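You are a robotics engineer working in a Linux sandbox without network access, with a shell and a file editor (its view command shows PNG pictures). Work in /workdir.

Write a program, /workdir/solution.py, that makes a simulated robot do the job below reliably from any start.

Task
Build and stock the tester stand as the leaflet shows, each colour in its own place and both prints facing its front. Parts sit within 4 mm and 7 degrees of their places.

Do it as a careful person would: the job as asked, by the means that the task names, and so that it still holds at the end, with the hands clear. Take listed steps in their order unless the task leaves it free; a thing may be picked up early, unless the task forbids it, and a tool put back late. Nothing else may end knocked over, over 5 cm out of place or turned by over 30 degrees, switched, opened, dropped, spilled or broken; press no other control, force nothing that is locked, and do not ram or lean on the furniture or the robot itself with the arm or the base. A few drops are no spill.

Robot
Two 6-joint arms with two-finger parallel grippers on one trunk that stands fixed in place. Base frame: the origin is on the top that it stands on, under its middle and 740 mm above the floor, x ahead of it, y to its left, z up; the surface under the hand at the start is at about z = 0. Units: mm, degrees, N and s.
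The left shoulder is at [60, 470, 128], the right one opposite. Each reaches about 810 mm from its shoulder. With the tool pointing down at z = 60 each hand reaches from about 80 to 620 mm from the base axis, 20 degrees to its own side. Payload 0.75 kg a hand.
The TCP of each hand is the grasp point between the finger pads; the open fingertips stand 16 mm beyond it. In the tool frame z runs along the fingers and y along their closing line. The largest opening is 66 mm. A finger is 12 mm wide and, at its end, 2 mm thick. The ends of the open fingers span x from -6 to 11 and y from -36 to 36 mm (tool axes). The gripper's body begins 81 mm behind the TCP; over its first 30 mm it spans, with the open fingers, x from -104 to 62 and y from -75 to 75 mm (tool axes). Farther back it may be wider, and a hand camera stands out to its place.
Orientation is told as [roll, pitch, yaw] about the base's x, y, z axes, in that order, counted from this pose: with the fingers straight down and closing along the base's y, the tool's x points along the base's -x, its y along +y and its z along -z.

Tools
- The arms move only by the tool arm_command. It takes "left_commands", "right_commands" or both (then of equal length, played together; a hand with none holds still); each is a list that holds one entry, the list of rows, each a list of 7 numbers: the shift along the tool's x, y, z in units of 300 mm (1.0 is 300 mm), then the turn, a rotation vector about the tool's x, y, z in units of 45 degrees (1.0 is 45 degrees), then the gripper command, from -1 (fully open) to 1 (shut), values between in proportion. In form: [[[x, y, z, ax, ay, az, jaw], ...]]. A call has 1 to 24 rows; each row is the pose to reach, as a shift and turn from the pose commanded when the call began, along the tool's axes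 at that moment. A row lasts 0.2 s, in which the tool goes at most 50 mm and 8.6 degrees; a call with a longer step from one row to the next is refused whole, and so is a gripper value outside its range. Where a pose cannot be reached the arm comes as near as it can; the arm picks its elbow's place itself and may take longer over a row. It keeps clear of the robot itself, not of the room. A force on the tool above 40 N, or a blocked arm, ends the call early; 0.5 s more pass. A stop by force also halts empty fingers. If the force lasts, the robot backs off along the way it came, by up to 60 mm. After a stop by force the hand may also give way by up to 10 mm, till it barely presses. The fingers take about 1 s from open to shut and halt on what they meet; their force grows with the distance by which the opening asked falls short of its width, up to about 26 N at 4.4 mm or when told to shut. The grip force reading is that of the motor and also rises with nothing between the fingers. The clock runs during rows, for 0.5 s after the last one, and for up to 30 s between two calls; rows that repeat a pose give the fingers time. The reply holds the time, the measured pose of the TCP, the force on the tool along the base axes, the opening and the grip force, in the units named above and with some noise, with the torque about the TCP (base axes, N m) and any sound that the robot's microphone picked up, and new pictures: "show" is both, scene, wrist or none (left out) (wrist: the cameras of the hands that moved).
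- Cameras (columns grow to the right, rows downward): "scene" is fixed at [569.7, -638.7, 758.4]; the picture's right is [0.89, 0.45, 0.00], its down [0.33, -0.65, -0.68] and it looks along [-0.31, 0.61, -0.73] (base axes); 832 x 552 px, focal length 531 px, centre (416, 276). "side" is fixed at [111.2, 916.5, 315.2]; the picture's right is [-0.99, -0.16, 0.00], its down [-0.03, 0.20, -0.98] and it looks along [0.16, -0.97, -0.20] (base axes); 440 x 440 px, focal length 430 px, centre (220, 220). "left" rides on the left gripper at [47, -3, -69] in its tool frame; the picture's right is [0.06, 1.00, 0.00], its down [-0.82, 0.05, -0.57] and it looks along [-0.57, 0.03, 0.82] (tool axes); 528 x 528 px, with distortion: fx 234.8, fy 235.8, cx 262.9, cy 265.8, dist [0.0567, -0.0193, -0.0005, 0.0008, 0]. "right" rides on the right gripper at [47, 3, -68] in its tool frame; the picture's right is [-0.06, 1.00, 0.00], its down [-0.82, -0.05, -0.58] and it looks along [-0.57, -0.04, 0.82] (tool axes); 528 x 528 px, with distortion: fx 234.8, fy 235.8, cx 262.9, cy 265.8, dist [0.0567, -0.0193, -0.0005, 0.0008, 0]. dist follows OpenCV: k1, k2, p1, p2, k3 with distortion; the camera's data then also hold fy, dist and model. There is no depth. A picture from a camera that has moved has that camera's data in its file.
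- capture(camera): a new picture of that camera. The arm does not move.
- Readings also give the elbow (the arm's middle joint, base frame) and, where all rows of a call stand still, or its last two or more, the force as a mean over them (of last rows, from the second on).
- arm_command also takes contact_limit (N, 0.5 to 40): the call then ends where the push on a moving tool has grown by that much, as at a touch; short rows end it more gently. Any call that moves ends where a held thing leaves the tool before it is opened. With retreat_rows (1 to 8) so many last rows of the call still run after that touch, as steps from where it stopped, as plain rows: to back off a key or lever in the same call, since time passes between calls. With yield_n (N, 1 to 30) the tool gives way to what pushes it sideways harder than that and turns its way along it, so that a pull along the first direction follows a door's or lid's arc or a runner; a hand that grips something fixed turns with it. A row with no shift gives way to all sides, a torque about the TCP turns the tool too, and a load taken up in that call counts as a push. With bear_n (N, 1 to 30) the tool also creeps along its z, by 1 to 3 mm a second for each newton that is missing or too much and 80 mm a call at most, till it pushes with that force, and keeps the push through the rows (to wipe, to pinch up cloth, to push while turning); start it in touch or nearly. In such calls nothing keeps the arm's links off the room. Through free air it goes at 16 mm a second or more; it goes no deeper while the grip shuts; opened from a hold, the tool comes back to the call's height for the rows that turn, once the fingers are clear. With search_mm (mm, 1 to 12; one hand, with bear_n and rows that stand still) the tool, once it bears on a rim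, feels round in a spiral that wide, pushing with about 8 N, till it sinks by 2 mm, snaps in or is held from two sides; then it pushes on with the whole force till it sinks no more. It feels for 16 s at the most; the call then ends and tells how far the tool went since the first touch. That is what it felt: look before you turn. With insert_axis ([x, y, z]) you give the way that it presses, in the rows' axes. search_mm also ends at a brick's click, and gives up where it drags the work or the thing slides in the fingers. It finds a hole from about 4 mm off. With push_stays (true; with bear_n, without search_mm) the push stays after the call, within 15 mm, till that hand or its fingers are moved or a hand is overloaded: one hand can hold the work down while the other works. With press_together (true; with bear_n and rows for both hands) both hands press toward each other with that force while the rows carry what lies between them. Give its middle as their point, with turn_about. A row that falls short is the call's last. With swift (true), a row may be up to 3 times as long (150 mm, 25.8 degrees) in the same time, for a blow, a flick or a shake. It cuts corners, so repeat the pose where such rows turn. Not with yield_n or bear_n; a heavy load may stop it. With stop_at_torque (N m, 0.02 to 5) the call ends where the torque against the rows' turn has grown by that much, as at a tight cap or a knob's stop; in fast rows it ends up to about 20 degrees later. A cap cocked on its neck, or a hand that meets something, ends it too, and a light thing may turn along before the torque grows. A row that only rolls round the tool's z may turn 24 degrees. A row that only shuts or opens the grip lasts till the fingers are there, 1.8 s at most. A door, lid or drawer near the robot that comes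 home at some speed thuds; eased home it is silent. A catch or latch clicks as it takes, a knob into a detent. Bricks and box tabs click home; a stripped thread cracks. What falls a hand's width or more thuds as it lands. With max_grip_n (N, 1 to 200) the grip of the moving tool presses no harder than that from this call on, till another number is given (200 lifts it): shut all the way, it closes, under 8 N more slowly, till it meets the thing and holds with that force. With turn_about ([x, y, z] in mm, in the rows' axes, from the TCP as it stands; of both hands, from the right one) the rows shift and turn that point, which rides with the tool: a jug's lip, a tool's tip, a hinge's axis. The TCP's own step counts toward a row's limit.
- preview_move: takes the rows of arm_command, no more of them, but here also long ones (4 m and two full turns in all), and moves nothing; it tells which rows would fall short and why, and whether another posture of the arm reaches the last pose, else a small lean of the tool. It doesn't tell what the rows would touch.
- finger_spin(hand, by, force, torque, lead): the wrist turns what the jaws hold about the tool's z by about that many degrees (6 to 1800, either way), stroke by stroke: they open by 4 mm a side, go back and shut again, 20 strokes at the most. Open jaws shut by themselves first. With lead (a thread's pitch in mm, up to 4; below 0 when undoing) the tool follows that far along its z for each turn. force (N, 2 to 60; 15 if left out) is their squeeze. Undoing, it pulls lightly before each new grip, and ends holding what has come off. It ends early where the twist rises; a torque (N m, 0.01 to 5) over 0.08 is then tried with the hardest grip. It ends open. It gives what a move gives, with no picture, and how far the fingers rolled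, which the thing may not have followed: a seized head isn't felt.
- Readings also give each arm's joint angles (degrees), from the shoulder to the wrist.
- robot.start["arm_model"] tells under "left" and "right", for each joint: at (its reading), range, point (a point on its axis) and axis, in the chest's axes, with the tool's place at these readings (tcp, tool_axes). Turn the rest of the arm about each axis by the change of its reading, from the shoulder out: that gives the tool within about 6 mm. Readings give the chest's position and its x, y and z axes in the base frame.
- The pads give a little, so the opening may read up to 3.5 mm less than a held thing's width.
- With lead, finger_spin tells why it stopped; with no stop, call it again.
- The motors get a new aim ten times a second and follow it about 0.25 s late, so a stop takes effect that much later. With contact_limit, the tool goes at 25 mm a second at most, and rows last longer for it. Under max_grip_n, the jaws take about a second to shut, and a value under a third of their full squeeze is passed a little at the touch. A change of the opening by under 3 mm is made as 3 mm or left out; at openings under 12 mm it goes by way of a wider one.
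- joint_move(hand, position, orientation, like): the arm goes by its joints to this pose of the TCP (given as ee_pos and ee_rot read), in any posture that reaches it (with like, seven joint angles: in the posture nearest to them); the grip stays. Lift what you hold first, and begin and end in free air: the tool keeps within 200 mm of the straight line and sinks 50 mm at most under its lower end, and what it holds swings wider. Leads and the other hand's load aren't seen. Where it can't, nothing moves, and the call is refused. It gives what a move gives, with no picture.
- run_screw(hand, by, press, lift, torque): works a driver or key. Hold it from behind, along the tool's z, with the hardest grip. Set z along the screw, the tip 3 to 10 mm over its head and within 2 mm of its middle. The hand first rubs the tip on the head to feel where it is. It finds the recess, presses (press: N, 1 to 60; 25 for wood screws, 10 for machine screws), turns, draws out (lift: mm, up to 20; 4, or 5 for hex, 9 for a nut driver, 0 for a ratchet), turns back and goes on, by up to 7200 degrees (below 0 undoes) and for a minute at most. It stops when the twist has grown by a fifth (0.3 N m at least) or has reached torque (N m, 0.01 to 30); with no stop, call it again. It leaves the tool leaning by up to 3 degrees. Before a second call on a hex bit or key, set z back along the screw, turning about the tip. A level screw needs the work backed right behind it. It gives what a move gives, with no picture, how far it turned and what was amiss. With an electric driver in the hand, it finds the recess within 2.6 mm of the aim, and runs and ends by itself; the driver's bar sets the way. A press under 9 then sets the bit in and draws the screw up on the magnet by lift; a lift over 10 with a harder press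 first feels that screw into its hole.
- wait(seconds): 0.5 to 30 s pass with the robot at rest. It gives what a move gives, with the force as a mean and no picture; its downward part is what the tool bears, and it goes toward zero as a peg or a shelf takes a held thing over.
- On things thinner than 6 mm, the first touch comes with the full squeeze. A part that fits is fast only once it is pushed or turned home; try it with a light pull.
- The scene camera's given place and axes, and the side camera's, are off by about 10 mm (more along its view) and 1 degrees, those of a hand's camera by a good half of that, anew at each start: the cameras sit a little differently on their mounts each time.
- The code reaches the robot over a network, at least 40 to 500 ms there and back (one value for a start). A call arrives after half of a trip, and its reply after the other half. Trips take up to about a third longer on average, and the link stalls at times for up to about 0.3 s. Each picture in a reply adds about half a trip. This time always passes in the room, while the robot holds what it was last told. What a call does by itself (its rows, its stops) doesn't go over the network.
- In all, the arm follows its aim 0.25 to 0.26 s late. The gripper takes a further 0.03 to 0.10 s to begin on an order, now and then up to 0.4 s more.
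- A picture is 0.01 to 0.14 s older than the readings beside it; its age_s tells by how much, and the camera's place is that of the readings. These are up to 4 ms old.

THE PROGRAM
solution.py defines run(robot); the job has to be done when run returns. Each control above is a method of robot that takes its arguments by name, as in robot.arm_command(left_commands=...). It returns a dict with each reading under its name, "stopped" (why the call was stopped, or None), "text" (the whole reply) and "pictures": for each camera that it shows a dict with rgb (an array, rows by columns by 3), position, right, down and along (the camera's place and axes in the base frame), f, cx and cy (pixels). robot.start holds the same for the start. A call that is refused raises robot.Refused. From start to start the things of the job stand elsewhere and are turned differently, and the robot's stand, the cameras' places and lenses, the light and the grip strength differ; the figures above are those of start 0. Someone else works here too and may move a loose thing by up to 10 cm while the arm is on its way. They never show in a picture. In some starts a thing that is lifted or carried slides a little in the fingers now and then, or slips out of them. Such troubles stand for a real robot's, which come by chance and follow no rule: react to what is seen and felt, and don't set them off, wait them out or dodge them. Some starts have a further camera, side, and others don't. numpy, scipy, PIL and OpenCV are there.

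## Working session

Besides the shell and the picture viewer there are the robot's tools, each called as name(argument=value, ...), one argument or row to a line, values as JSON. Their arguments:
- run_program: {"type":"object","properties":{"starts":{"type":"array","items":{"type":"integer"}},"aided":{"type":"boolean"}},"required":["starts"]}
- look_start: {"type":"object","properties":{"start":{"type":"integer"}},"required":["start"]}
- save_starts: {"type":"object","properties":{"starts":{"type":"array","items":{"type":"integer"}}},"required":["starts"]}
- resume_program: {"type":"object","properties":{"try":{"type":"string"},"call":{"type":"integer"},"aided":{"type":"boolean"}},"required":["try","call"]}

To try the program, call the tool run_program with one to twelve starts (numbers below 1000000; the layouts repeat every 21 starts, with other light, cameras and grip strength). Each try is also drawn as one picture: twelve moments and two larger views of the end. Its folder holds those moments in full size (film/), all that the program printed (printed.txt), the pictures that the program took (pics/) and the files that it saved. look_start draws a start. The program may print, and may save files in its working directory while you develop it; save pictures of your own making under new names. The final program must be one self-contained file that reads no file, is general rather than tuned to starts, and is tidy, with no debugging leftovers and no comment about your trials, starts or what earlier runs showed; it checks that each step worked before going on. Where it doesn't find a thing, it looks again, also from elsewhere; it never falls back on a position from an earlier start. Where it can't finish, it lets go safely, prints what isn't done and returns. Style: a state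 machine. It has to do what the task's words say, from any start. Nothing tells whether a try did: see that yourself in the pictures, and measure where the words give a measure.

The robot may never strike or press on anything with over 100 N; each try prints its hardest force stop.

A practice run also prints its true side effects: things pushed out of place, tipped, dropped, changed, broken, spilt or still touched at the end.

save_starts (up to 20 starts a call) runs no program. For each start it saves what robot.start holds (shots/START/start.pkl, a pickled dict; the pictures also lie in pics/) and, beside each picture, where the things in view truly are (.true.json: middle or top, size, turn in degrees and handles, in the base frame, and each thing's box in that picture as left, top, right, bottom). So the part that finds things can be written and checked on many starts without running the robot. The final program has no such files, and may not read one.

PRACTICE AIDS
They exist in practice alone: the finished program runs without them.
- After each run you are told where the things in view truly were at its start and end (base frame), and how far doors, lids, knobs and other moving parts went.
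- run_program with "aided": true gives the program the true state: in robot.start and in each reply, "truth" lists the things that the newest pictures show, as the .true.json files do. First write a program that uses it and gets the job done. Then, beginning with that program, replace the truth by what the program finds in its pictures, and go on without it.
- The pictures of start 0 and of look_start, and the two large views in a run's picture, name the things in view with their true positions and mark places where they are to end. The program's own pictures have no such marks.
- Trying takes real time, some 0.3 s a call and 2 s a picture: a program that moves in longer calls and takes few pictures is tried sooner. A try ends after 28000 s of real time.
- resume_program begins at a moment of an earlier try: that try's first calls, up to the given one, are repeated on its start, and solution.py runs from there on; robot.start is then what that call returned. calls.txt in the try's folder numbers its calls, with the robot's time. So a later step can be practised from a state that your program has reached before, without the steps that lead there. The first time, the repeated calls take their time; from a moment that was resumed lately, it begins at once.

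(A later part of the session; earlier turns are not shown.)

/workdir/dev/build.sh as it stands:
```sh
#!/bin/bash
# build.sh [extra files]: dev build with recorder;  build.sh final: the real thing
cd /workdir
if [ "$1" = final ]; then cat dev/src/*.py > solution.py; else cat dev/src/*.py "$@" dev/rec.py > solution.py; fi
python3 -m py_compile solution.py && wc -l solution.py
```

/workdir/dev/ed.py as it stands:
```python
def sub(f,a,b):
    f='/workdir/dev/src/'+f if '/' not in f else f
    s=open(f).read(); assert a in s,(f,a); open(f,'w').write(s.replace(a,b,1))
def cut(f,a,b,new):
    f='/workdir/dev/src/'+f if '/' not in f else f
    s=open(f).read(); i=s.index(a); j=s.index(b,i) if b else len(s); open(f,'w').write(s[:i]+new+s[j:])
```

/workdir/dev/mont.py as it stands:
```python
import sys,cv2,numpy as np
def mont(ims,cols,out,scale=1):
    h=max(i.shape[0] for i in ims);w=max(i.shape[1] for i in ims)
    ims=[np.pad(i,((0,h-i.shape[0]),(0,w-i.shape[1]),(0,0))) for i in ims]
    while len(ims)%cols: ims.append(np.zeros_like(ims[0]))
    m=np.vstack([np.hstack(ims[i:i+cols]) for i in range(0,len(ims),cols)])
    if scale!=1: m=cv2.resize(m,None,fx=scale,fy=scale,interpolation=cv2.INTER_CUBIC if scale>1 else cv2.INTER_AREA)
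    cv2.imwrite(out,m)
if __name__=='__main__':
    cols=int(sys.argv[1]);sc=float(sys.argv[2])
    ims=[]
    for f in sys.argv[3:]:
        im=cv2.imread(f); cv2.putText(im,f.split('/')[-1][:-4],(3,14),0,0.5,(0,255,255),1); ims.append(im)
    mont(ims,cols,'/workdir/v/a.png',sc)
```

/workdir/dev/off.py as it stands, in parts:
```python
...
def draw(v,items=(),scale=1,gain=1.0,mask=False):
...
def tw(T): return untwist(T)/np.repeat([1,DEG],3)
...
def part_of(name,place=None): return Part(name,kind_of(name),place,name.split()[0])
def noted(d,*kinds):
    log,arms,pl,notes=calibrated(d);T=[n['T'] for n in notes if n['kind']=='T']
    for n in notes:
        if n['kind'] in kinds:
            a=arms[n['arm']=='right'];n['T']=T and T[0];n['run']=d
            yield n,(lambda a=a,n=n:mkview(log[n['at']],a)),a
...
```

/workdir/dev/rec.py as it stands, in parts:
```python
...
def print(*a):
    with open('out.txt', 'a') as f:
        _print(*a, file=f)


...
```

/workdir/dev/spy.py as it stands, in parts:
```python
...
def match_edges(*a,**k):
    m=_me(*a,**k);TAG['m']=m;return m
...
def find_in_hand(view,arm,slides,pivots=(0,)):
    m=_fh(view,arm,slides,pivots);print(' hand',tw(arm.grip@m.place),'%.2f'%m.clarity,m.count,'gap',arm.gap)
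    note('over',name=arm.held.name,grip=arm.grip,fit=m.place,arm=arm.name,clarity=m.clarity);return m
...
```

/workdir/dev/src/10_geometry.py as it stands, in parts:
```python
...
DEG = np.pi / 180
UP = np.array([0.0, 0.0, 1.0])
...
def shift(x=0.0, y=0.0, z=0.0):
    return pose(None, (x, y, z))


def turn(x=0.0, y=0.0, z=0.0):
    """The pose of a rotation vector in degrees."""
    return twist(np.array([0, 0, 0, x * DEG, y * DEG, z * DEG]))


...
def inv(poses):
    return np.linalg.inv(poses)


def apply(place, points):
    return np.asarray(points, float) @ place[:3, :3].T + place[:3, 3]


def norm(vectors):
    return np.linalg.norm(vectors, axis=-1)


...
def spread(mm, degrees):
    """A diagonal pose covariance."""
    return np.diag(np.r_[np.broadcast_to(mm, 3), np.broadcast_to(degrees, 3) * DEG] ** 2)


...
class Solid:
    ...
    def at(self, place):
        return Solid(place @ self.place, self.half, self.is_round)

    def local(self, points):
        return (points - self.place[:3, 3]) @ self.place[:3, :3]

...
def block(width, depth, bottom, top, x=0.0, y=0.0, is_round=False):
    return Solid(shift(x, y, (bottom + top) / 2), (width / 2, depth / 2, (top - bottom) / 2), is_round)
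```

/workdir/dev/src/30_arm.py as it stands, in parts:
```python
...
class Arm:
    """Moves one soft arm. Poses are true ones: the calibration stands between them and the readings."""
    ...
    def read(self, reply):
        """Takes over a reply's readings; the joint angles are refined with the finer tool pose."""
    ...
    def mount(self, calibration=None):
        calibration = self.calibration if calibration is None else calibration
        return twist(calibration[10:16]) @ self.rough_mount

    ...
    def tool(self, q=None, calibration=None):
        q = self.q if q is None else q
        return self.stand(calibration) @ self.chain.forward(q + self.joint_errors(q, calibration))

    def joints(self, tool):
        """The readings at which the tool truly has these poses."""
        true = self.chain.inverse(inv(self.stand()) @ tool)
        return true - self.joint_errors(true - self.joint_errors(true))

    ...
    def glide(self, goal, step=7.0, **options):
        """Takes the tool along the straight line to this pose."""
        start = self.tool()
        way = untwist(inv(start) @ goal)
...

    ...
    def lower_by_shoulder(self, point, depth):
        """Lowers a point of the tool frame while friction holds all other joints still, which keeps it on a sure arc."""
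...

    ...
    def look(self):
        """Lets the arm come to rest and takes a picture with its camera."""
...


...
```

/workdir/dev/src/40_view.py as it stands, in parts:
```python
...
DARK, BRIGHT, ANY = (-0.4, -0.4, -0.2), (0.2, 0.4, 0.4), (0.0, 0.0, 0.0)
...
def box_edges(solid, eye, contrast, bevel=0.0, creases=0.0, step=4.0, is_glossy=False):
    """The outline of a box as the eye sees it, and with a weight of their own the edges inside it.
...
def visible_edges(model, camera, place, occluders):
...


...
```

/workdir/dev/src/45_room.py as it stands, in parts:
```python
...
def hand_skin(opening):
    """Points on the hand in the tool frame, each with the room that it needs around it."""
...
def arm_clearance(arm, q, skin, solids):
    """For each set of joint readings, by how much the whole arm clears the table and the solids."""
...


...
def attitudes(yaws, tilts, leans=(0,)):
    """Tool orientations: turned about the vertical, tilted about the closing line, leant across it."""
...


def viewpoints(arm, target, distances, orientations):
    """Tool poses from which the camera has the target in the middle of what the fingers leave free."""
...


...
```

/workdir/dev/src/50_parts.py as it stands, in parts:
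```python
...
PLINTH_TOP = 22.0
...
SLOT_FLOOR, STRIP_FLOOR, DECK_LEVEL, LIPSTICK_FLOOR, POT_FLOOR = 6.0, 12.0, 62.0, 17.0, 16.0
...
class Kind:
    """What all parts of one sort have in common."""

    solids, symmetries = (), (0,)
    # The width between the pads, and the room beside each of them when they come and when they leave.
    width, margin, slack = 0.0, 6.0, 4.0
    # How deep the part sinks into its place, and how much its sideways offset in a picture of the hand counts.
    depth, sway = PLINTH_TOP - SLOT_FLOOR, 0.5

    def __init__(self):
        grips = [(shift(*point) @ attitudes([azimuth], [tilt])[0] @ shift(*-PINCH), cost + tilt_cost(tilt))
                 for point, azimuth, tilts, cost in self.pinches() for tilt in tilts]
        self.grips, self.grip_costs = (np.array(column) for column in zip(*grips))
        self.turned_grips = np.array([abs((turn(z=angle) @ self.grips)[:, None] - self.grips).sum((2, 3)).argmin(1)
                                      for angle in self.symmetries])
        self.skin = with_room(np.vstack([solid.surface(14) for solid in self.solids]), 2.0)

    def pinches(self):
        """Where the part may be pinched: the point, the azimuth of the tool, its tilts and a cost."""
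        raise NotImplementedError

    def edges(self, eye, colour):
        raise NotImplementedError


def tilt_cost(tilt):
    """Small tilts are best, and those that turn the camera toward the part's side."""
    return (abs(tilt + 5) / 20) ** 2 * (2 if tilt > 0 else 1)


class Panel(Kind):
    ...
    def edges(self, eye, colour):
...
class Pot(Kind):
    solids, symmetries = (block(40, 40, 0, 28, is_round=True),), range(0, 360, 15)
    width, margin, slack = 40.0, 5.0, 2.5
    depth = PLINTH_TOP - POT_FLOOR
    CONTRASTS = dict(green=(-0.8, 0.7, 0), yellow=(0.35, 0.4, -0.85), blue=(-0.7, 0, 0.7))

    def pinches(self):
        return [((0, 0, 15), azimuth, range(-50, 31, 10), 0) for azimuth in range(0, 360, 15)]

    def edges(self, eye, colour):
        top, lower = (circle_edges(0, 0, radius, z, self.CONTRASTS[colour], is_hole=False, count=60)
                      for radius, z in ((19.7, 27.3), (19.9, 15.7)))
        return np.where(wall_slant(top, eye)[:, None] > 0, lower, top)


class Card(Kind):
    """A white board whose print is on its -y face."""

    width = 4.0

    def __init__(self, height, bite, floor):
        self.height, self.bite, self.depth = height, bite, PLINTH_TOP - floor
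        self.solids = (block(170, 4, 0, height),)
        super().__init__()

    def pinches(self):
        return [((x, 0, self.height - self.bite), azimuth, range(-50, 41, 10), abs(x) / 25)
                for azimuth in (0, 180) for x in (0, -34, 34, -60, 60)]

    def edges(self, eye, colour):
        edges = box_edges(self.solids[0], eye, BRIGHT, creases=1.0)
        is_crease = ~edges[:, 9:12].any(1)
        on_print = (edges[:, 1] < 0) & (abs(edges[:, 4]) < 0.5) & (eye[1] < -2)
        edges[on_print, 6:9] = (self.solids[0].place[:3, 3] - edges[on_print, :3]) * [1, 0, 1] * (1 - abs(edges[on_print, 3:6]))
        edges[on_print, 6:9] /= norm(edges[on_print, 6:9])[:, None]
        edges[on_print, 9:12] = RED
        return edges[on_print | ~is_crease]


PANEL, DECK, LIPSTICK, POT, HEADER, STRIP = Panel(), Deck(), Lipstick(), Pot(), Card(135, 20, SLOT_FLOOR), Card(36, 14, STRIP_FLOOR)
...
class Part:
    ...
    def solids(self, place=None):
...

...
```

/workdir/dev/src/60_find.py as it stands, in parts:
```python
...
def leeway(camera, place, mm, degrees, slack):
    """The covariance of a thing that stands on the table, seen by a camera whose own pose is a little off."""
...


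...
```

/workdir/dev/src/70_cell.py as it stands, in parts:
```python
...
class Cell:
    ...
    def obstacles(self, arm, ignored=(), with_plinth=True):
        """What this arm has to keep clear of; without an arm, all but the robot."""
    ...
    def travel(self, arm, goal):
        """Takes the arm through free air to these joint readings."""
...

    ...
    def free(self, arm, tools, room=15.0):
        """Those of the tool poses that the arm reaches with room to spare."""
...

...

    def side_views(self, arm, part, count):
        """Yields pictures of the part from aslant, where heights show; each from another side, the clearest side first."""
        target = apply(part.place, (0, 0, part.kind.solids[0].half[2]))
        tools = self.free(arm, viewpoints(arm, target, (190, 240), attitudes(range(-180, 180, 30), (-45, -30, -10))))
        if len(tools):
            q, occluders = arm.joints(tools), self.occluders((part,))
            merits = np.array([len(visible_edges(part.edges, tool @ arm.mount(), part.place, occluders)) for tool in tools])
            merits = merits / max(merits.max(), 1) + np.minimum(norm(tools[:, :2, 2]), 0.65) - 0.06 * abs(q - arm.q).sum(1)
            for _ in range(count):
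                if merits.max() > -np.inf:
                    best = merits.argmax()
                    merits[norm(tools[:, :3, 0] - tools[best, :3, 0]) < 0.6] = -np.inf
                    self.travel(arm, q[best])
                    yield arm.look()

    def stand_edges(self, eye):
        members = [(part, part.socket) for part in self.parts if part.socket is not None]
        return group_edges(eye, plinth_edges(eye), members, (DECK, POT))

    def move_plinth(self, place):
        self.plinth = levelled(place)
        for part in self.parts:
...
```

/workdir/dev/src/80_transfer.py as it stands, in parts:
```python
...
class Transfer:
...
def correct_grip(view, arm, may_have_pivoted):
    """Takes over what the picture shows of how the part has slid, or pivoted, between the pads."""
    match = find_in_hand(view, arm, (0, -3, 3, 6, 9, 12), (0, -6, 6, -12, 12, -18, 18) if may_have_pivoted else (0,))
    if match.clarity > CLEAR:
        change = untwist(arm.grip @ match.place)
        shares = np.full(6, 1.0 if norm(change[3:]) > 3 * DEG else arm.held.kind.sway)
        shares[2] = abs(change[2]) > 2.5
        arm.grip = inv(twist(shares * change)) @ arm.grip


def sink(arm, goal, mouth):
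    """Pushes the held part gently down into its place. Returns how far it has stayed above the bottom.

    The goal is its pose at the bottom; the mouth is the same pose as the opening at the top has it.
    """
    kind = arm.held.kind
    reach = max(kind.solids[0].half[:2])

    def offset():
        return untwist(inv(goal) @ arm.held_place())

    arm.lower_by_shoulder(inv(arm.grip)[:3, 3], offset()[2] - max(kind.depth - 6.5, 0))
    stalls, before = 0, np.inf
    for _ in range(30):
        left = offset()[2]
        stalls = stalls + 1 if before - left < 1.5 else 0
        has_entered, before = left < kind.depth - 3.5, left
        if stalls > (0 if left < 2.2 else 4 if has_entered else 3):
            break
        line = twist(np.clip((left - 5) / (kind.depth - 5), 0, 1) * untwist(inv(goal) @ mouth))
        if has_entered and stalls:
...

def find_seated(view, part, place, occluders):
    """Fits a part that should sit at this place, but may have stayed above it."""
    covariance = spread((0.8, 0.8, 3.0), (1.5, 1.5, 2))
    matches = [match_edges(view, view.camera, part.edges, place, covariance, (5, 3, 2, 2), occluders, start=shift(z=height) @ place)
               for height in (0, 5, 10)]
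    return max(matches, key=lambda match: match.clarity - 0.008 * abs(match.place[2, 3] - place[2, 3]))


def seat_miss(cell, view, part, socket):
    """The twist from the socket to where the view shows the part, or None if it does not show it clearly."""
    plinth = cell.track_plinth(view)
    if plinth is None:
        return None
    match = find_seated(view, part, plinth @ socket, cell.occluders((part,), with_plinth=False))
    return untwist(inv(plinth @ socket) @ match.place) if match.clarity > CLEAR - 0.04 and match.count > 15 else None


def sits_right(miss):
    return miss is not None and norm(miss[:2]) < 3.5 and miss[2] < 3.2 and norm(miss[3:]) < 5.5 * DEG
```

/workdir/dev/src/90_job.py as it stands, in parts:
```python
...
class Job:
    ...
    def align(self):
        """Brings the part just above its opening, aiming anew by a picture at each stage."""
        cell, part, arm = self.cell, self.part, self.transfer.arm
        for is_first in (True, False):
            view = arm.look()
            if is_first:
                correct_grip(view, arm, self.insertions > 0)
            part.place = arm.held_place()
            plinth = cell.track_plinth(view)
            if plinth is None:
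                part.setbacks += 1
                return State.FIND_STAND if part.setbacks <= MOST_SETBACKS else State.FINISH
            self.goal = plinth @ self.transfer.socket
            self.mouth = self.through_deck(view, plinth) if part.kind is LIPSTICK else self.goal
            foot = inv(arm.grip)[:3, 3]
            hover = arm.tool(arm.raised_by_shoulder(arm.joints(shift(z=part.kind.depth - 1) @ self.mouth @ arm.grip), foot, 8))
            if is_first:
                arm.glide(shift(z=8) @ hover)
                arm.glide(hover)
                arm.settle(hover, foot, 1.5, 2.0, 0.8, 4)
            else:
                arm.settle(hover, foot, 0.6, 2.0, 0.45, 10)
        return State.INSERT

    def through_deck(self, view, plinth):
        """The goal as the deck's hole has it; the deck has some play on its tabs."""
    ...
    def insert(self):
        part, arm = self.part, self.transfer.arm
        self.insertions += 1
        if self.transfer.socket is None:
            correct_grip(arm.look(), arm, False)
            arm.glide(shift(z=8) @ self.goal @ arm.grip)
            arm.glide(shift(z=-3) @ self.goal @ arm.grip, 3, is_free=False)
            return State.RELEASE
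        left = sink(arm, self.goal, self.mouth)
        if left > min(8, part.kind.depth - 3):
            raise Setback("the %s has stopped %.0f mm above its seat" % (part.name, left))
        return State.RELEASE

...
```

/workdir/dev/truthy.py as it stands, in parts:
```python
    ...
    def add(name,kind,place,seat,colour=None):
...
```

View /workdir/v/a.png

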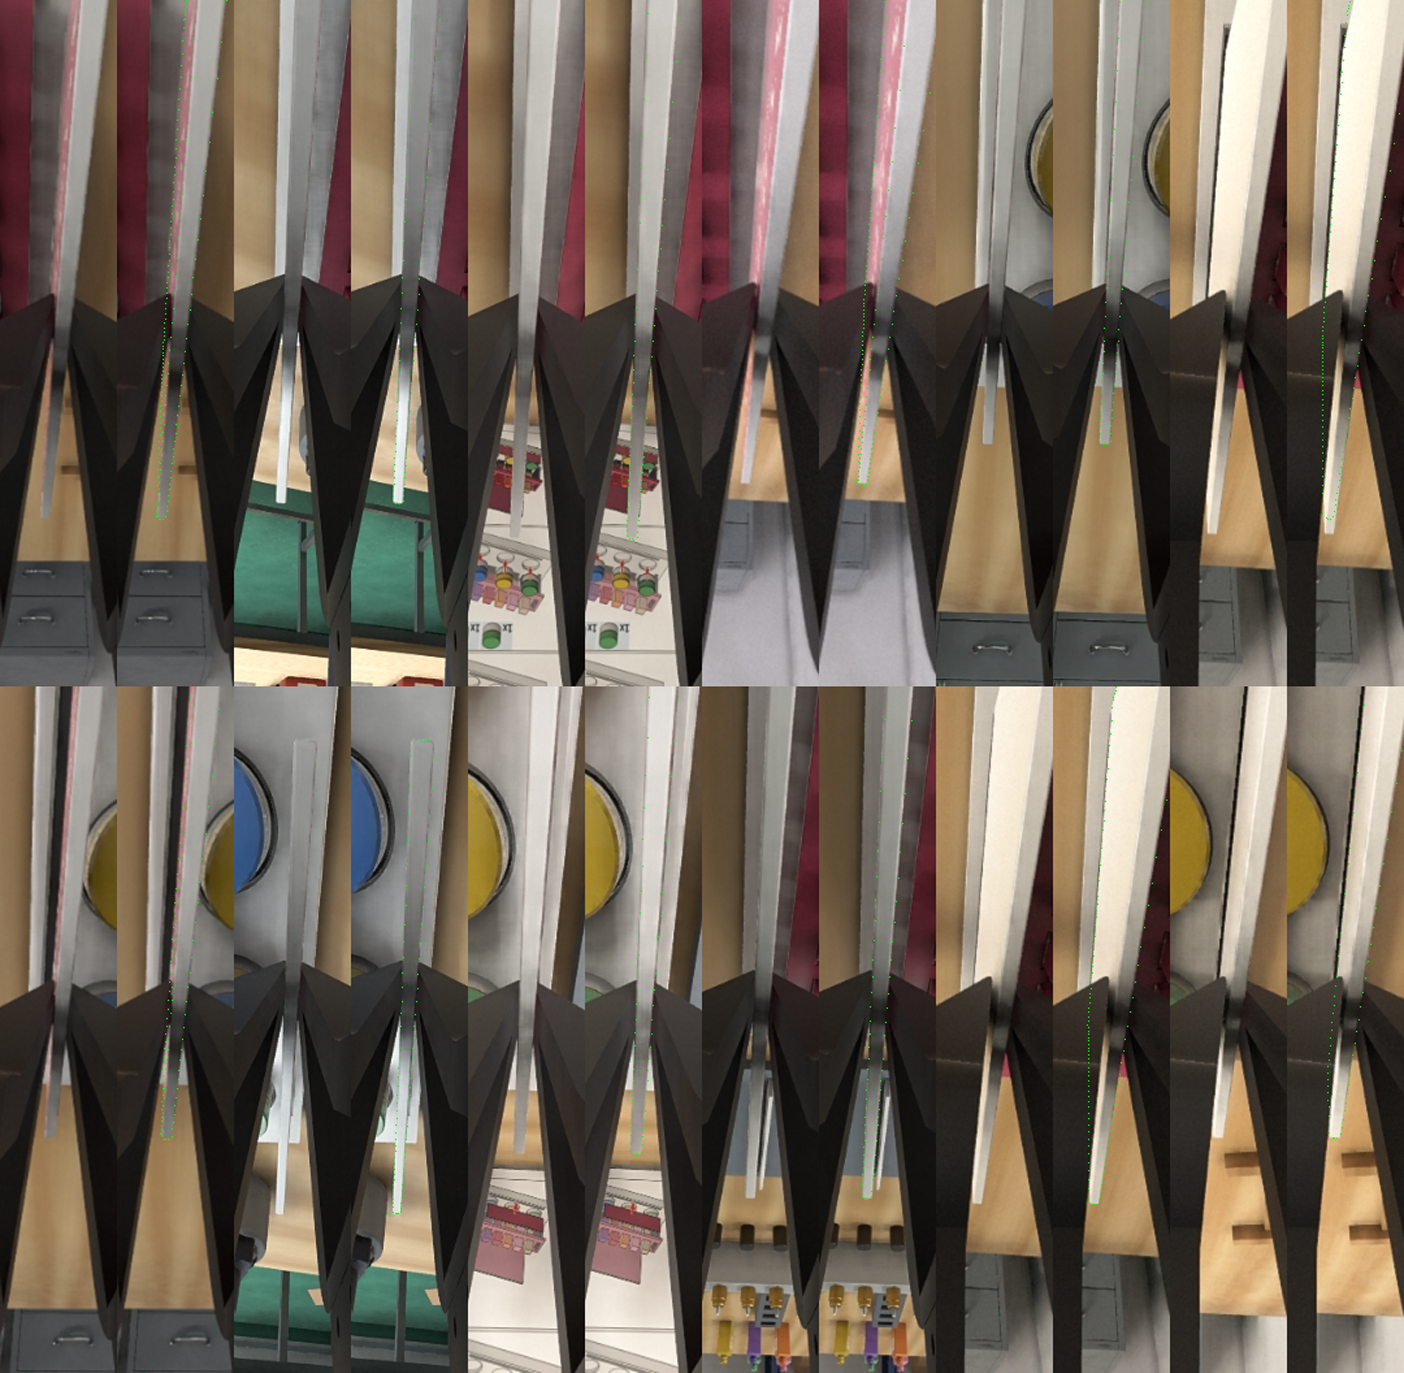

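```bash
cd /workdir && cat > /tmp/e.py <<'E'
exec(open('dev/ed.py').read())
sub('50_parts.py','''    depth, sway = PLINTH_TOP - SLOT_FLOOR, 0.5
''','''    depth, sway = PLINTH_TOP - SLOT_FLOOR, 0.5
    # How far above its place it may seem to stop, by the arm's readings, and still be let go.
    shortfall = 8.0
''')
sub('50_parts.py','''    depth = PLINTH_TOP - POT_FLOOR
''','''    depth, shortfall = PLINTH_TOP - POT_FLOOR, 3.0
''')
sub('50_parts.py','''    width = 4.0

''','''    width, sway, shortfall = 4.0, 0.0, 4.5

''')
sub('50_parts.py','''        edges = box_edges(self.solids[0], eye, BRIGHT, creases=1.0)
        is_crease = ~edges[:, 9:12].any(1)
''','''        edges = box_edges(self.solids[0], eye, BRIGHT, creases=1.0, step=7.0)
        is_crease = ~edges[:, 9:12].any(1)
        if abs(eye[1]) < 25:
            # Seen edge-on, only the ends of its top tell where the card is within its own plane.
            edges[(abs(edges[:, 4]) > 0.5) & (edges[:, 2] > 1), 9:13] = (*ANY, 8.0)
''')
sub('50_parts.py','''    def edges(self, eye, colour):
        raise NotImplementedError
''','''    def edges(self, eye, colour):
        raise NotImplementedError

    def cocked(self, side, rise):
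        """The part turned about the end of its underside on this side, so that the other end is up by the rise."""
        half = self.solids[0].half[:2]
        end = side * np.eye(3)[half.argmax()]
        return shift(*end * half.max()) @ turn(*np.cross(UP, end) * rise / (2 * half.max()) / DEG) @ shift(*-end * half.max())
''')
sub('80_transfer.py','''1.0 if norm(change[3:]) > 3 * DEG else arm.held.kind.sway)''','''1.0 if norm(change[3:]) > 3 * DEG or (may_have_pivoted and norm(change[:2]) > 2.5) else arm.held.kind.sway)''')
sub('80_transfer.py','''def sink(arm, goal, mouth):''','''def leading_corner(arm):
    """The end at which a held card goes in first, and that corner of it in the tool's frame."""
    side = -1 if arm.grip[0, 3] > 15 else 1
    return side, apply(inv(arm.grip), (side * arm.held.kind.solids[0].half[0], 0, 0))


def card_pose(arm, goal, overshoot, tilt):
    """The held card's pose with its leading corner so far beyond its place, and with this share of its entering tilt."""
    side, kind = leading_corner(arm)[0], arm.held.kind
    return goal @ shift(x=side * overshoot) @ kind.cocked(side, 0.7 * tilt * kind.depth)


def hook_in(arm, goal):
    """Dips a corner of the held card into its slot, draws it against the slot's end and levels the card there."""
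    corner, level = leading_corner(arm)[1], 0.55 * arm.held.kind.depth
    arm.lower_by_shoulder(corner, apply(inv(goal) @ arm.tool(), corner)[2] - level)
    for overshoot, tilt in ((3.0, 1), (2.0, 0)):
        arm.glide(shift(z=level) @ card_pose(arm, goal, overshoot, tilt) @ arm.grip, 2, rest=2, is_free=False)


def sink(arm, goal, mouth):''')
sub('80_transfer.py','''    arm.lower_by_shoulder(inv(arm.grip)[:3, 3], offset()[2] - max(kind.depth - 6.5, 0))
''','''    if isinstance(kind, Card):
        hook_in(arm, goal)
        mouth = card_pose(arm, goal, 2.0, 0)
    else:
        arm.lower_by_shoulder(inv(arm.grip)[:3, 3], offset()[2] - max(kind.depth - 6.5, 0))
''')
cut('80_transfer.py','def find_seated','def seat_miss','''def find_seated(view, part, place, occluders):
    """Fits a part that should sit at this place, but may have stayed above it, wholly or with one end."""
    kind, covariance = part.kind, spread((0.8, 0.8, 3.0), (1.5, 1.5, 2))
    matches = [match_edges(view, view.camera, part.edges, place, covariance, (5, 3, 2, 2), occluders, start=shift(z=height) @ place)
               for height in (0, 5, 10)]
    matches += [match_edges(view, view.camera, part.edges, place @ kind.cocked(side, kind.depth), covariance, (5, 3, 2, 2), occluders)
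                for side in (-1, 1) if kind not in (LIPSTICK, POT)]
    return max(matches, key=lambda match: match.clarity - 0.008 * abs(match.place[2, 3] - place[2, 3]))


''')
sub('80_transfer.py','and miss[2] < 3.2 and','and abs(miss[2]) < 3.2 and')
sub('90_job.py','''            self.mouth = self.through_deck(view, plinth) if part.kind is LIPSTICK else self.goal
            foot = inv(arm.grip)[:3, 3]
''','''            self.mouth = self.through_deck(view, plinth) if part.kind is LIPSTICK else self.goal
            foot = inv(arm.grip)[:3, 3]
            if isinstance(part.kind, Card):
                self.mouth, foot = card_pose(arm, self.goal, -4.5, 1), leading_corner(arm)[1]
''')
sub('90_job.py','left > min(8, part.kind.depth - 3)','left > part.kind.shortfall')
cut('70_cell.py','    def side_views','    def stand_edges','''    def side_views(self, arm, part, count):
        """Yields pictures of the part from aslant, where heights show; each from another side, the clearest side first."""
        if arm_clearance(arm, arm.q[None], hand_skin(Arm.OPEN), self.obstacles(arm))[0] > 3:
            arm.opening = Arm.OPEN
        body = part.solids()[0]
        distances = np.array([190, 240]) + max(0, 2.5 * body.half[2] - 95)
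        tools = self.free(arm, viewpoints(arm, body.place[:3, 3], distances, attitudes(range(-180, 180, 30), (-45, -30, -10))))
        if len(tools):
            q, occluders, cameras = arm.joints(tools), self.occluders((part,)), tools @ arm.mount()
            sights = body.local(cameras[:, :3, 3])
            seen = np.array([len(visible_edges(part.edges, camera, part.place, occluders)) for camera in cameras])
            broadside = abs(sights[:, :2]) @ body.half[1::-1] / norm(sights) / norm(body.half[:2])
            merits = seen / max(seen.max(), 1) + np.minimum(broadside, 0.65) - 0.06 * abs(q - arm.q).sum(1)
            for _ in range(count):
                if merits.max() > -np.inf:
                    best = merits.argmax()
                    merits[norm(tools[:, :3, 0] - tools[best, :3, 0]) < 0.6] = -np.inf
                    self.travel(arm, q[best])
                    yield arm.look()

''')
E
python3 /tmp/e.py && cat > dev/t_x.py <<'E'
exec(open('/workdir/dev/off.py').read())
for d in sorted(glob.glob('runs/01[89]*')):
  seen=set()
  for n,v,a in noted(d,'over','pre'):
    if 'header' in n['name'] or 'strip' in n['name']:
        v=v();p=part_of(n['name'])
        if n['kind']=='over':
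            a.held=p;a.grip=n['grip'];piv=n['name'] in seen;seen.add(n['name'])
            m=find_in_hand(v,a,(0,-3,3,6,9,12),(0,-6,6,-12,12,-18,18) if piv else (0,))
            print(d[5:],n['name'][:6],'HAND',tw(a.grip@n['fit']),'%.2f'%n['clarity'],'->',tw(a.grip@m.place),'%.2f'%m.clarity)
        elif 'header' in n['name']:
            m=match_edges(v,v.camera,p.edges,n['guess'],leeway(v.camera,n['guess'],2,2,(.5,.2)),(10,7,5,3,2,2))
            print('     pre',tw(inv(n['guess'])@n['fit']),'%.2f'%n['clarity'],'->',tw(inv(n['guess'])@m.place),'%.2f'%m.clarity)
E
python3 dev/t_x.py
```

```text
     pre [-0.43 -0.41 -0.33 -0.14  0.03 -0.01] 0.54 -> [-0.56 -1.48 -0.21 -0.59  0.02 -0.07] 0.60
     pre [ 0.83  0.01 -0.51 -0.12 -0.06  0.02] 0.65 -> [ 0.62 -0.06 -0.33 -0.13 -0.01 -0.02] 0.71
     pre [ 0.98 -0.25 -0.68 -0.19 -0.09 -0.02] 0.64 -> [ 0.71 -0.07 -0.49 -0.12 -0.02 -0.04] 0.71
018_start3 header HAND [ 2.79  0.43  0.03  0.12 -1.12  0.24] 0.46 -> [ 0.86  0.39 -1.18  0.09 -0.37  0.22] 0.55
018_start3 front  HAND [-0.36  0.04 -4.01 -0.55  0.36  0.21] 0.53 -> [-0.57 -0.05  0.36 -0.46 -0.11  0.19] 0.57
     pre [ 0.26  0.06  0.57 -0.02 -0.12 -0.07] 0.88 -> [ 0.56  0.11  0.56 -0.01 -0.13 -0.06] 0.88
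     pre [ 0.51  0.39  0.64  0.01 -0.1  -0.02] 0.65 -> [ 1.02  0.38  0.51  0.   -0.1  -0.01] 0.71
     pre [-0.06 -0.17  0.73 -0.01 -0.02  0.04] 0.49 -> [ 0.34 -0.18  0.55 -0.   -0.06  0.05] 0.61
018_start6 header HAND [-0.2   0.11  0.68  0.08  0.1   0.09] 0.69 -> [ 0.23  0.14  0.38  0.09 -0.1   0.14] 0.81
018_start6 front  HAND [ 0.01 -0.11  0.11  0.08 -0.12 -0.04] 0.56 -> [ 0.01 -0.14  0.08  0.09 -0.14 -0.06] 0.69
     pre [ 0.28  0.88 -0.5  -0.15  0.04  0.04] 0.68 -> [-0.12 -0.04 -0.19 -0.5   0.01 -0.02] 0.75
     pre [ 0.41 -0.4  -0.62 -0.3  -0.01 -0.06] 0.63 -> [ 0.12 -0.94 -0.41 -0.5   0.01 -0.11] 0.72
     pre [ 1.07  0.07 -0.81 -0.29 -0.1   0.01] 0.62 -> [ 8.04 -0.08  0.92 -0.34 -0.48  0.02] 0.66
019_start10 header HAND [ 1.49 -0.46 -1.51 -0.2  -0.61  0.06] 0.60 -> [ 0.87 -0.46 -1.1  -0.18 -0.36  0.01] 0.70
019_start10 front  HAND [ 0.14 -0.47 -8.93 -0.85 -0.3   0.02] 0.62 -> [ 0.11 -0.48 -1.11 -0.76 -0.08 -0.09] 0.65
     pre [ 1.08 -0.14 -0.2   0.   -0.04  0.13] 0.91 -> [ 0.94 -0.16 -0.17 -0.   -0.04  0.11] 0.90
     pre [-0.36 -0.15 -0.23 -0.    0.01 -0.04] 0.87 -> [-0.24 -0.14 -0.14  0.   -0.01 -0.03] 0.90
     pre [ 0.17 -0.09 -0.37 -0.   -0.05  0.02] 0.66 -> [ 0.47 -0.11 -0.25 -0.   -0.05  0.03] 0.76
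019_start14 header HAND [-0.43 -0.09 -5.63 -0.09  0.2  -0.02] 0.64 -> [-1.77 -0.29 -0.77 -0.19  0.73 -0.07] 0.65
019_start14 front  HAND [-0.04  0.09 -7.51 -0.02  0.1   0.1 ] 0.64 -> [-1.24  0.09 -2.25 -0.02  0.75  0.21] 0.64
     pre [ 0.01  0.52 -0.39 -0.13  0.03  0.04] 0.75 -> [-0.28  0.52 -0.23 -0.12  0.03  0.04] 0.77
     pre [ 0.24 -0.38 -0.62 -0.15  0.01 -0.07] 0.70 -> [-0.05 -0.54 -0.44 -0.21  0.04 -0.02] 0.73
     pre [ 0.72 -0.15 -0.84 -0.2  -0.05  0.06] 0.58 -> [ 0.4  -0.29 -0.54 -0.24  0.02  0.11] 0.66
019_start16 header HAND [ 1.49  1.05 -1.85  0.46 -0.62  0.12] 0.63 -> [ 1.23  1.17 -1.64  0.54 -0.54  0.05] 0.73
     pre [ 0.19  1.02 -0.08  0.01 -0.02  0.15] 0.90 -> [ 0.23  1.05 -0.05  0.02 -0.01  0.11] 0.90
     pre [ 0.18 -0.1  -0.25 -0.   -0.04 -0.02] 0.87 -> [ 0.35 -0.09 -0.14 -0.   -0.03 -0.05] 0.90
     pre [ 0.14  0.04 -0.36  0.   -0.05  0.01] 0.67 -> [ 0.43  0.07 -0.21  0.   -0.04 -0.  ] 0.77
019_start18 header HAND [-0.73  0.17 -4.94  0.15  0.35  0.04] 0.76 -> [-0.08 -0.04 -0.34 -0.03  0.01  0.15] 0.80
019_start18 front  HAND [  0.05  -0.17 -10.39   0.01  -0.1    0.01] 0.75 -> [ 0.43 -0.06 -0.66  0.07 -0.25 -0.05] 0.67
     pre [ 1.12  1.39 -0.25 -0.17 -0.04  0.14] 0.84 -> [ 1.25  0.29 -0.24 -0.64 -0.06  0.11] 0.89
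     pre [ 0.69  0.33 -0.21 -0.06 -0.07  0.07] 0.78 -> [ 0.49 -1.23 -0.21 -0.73 -0.02 -0.02] 0.88
     pre [ 0.35 -0.63 -0.14 -0.31 -0.07  0.01] 0.75 -> [-0.06 -1.7  -0.34 -0.78 -0.   -0.11] 0.84
019_start19 header HAND [-0.56 -0.09 -0.56 -0.1   0.2   0.11] 0.91 -> [-0.17 -0.11 -0.6  -0.12  0.04  0.11] 0.91
019_start19 header HAND [-9.52  0.22 -0.27  0.12  4.57  0.01] 0.93 -> [-8.82  0.21 -0.29  0.1   4.25  0.02] 0.93
019_start19 front  HAND [ 0.02  0.09 -0.48 -0.2  -0.03  0.13] 0.92 -> [ 0.01  0.08 -0.53 -0.2  -0.02  0.1 ] 0.92
     pre [ 0.27  0.58 -0.29 -0.2   0.    0.09] 0.72 -> [ 0.13  0.42 -0.16 -0.25 -0.01  0.07] 0.73
     pre [ 0.72  0.07 -0.36 -0.19 -0.06 -0.04] 0.71 -> [ 0.53  0.08 -0.27 -0.18 -0.01 -0.07] 0.70
     pre [ 0.59 -0.18 -0.6  -0.29 -0.05  0.04] 0.60 -> [ 0.08 -0.16 -0.43 -0.28  0.    0.04] 0.65
019_start23 header HAND [ 1.7   0.83 -1.78  0.21 -0.73  0.25] 0.58 -> [ 0.83  0.88 -1.23  0.25 -0.37  0.28] 0.61
019_start23 front  HAND [ 0.05 -0.02 -7.54 -0.62 -0.13  0.07] 0.63 -> [ 1.24 -0.16 -2.36 -0.35 -0.69  0.02] 0.61
     pre [ 0.77 -0.66 -0.09 -0.01 -0.03  0.04] 0.91 -> [ 0.79 -0.68 -0.09 -0.01 -0.03  0.05] 0.91
     pre [-0.52 -0.15 -0.01 -0.01  0.03  0.03] 0.86 -> [-0.38 -0.13 -0.04 -0.    0.    0.01] 0.90
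     pre [-0.37  0.12 -0.07  0.    0.01  0.06] 0.69 -> [-0.31  0.13 -0.01  0.01 -0.01  0.05] 0.77
019_start9 header HAND [-0.2  -0.44 -0.33 -0.38  0.02  0.11] 0.43 -> [-0.09 -0.4  -0.24 -0.35  0.    0.15] 0.64
019_start9 front  HAND [ 0.64  0.25 -4.57 -0.21  0.01  0.08] 0.50 -> [-0.03  0.17 -0.38 -0.27  0.35  0.09] 0.54
```

```bash
cd /workdir && cat > dev/t_x.py <<'E'
exec(open('/workdir/dev/off.py').read())
ims=[]
for d in ['runs/019_start10','runs/019_start9']:
  for n,v,a in noted(d,'pre'):
    if 'header' in n['name']:
        v=v();p=part_of(n['name'])
        m=match_edges(v,v.camera,p.edges,n['guess'],leeway(v.camera,n['guess'],2,2,(.5,.2)),(10,7,5,3,2,2))
        ims.append(draw(v,[(p.edges,m.place)],2)[:,400:640])
mont(ims,6,'v/a.png')
E
python3 dev/t_x.py
```

```text
(no output)
```

View /workdir/v/a.png

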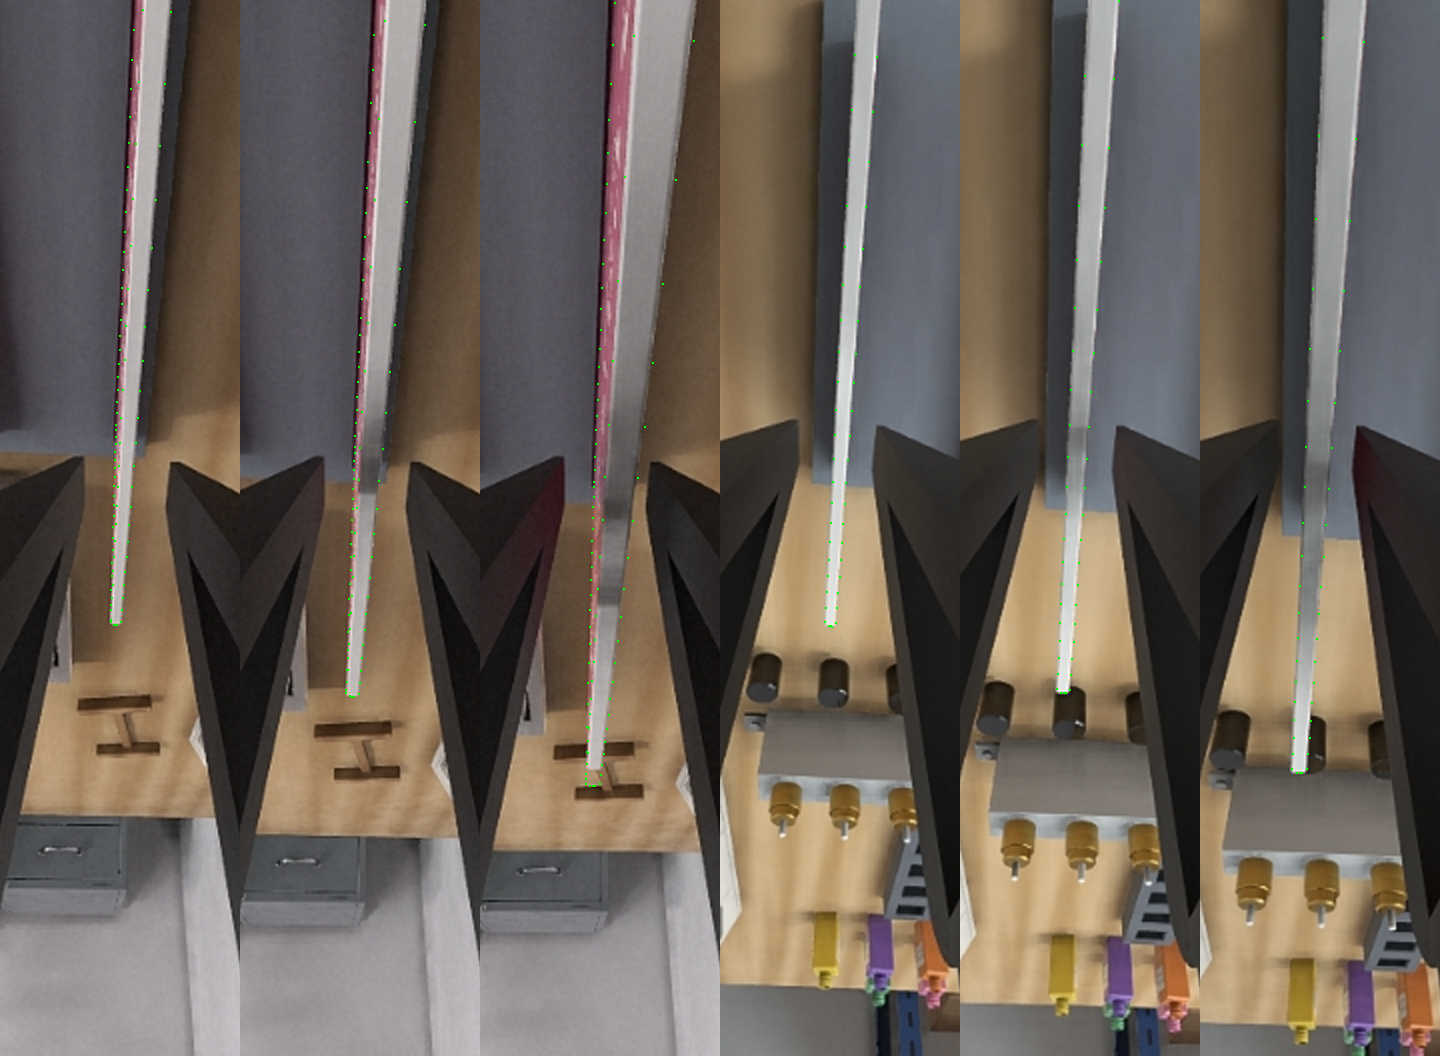

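```bash
cd /workdir && python3 - <<'E'
exec(open('dev/ed.py').read())
sub('50_parts.py','9:13] = (*ANY, 8.0)','9:13] = (-0.3, 0.2, 0.7, 8.0)')
E
cat > dev/t_x.py <<'E'
exec(open('/workdir/dev/off.py').read())
for d in sorted(glob.glob('runs/01[89]*')):
  seen=set();s=''
  for n,v,a in noted(d,'over','pre'):
    if 'header' in n['name'] or 'strip' in n['name']:
        v=v();p=part_of(n['name'])
        if n['kind']=='over':
            a.held=p;a.grip=n['grip'];piv=n['name'] in seen;seen.add(n['name'])
            m=find_in_hand(v,a,(0,-3,3,6,9,12),(0,-6,6,-12,12,-18,18) if piv else (0,))
            s+=' HAND%s %.2f |'%(tw(a.grip@m.place)[[0,2,4]].round(1),m.clarity)
        else:
            m=match_edges(v,v.camera,p.edges,n['guess'],leeway(v.camera,n['guess'],2,2,(.5,.2)),(10,7,5,3,2,2),[block(220,195,0,12).at(n['guess']@turn(z=90))])
            s+=' %.1f(%.2f)'%(tw(inv(n['guess'])@m.place)[0],m.clarity)
  print(d[5:],s)
E
python3 dev/t_x.py; dev/build.sh dev/spy.py
```

```text
018_start2 
018_start3  -0.5(0.59) 0.7(0.71) 0.7(0.71) HAND[ 2.6  0.4 -1. ] 0.41 | 0.4(0.73) -0.2(0.76) -0.1(0.74) HAND[-0.6  0.4 -0.1] 0.55 |
018_start6  0.5(0.88) 0.9(0.71) 0.2(0.61) HAND[ 0.2  0.4 -0.1] 0.78 | 0.5(0.90) -0.1(0.91) -0.1(0.89) HAND[ 0.   0.1 -0.1] 0.64 |
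019_start10  0.0(0.74) 0.2(0.70) 0.9(0.66) HAND[ 1.  -1.2 -0.4] 0.70 | 0.0(0.94) 0.2(0.77) 0.1(0.77) HAND[ 0.1 -1.1 -0.1] 0.65 |
019_start14  1.0(0.89) -0.2(0.89) 0.5(0.75) HAND[-1.8 -0.8  0.7] 0.61 | 0.8(0.92) 0.1(0.93) -0.1(0.89) HAND[-1.2 -2.3  0.7] 0.67 |
019_start16  -0.2(0.79) -0.0(0.74) 0.4(0.66) HAND[ 2.2 -2.2 -0.9] 0.73 |
019_start18  0.3(0.89) 0.3(0.89) 0.4(0.76) HAND[-0.1 -0.3  0. ] 0.80 | -0.3(0.68) -0.3(0.92) 0.2(0.90) HAND[ 0.4 -0.7 -0.2] 0.67 |
019_start19  1.3(0.84) 0.9(0.84) 0.4(0.79) HAND[-0.2 -0.6  0. ] 0.91 | HAND[-8.8 -0.3  4.2] 0.93 | 0.9(0.90) 0.0(0.89) 0.4(0.83) HAND[ 0.  -0.5 -0. ] 0.92 |
019_start23  0.1(0.74) 0.5(0.72) 0.1(0.65) HAND[ 0.8 -1.2 -0.4] 0.62 | 0.6(0.71) 0.1(0.76) 0.2(0.74) HAND[ 1.2 -2.4 -0.7] 0.63 |
019_start7 
019_start9  0.8(0.90) -0.5(0.89) -0.3(0.76) HAND[-0.1 -0.2  0. ] 0.63 | 0.4(0.92) -0.5(0.91) -0.2(0.88) HAND[-0.1 -0.4  0.3] 0.47 |
2178 solution.py
```

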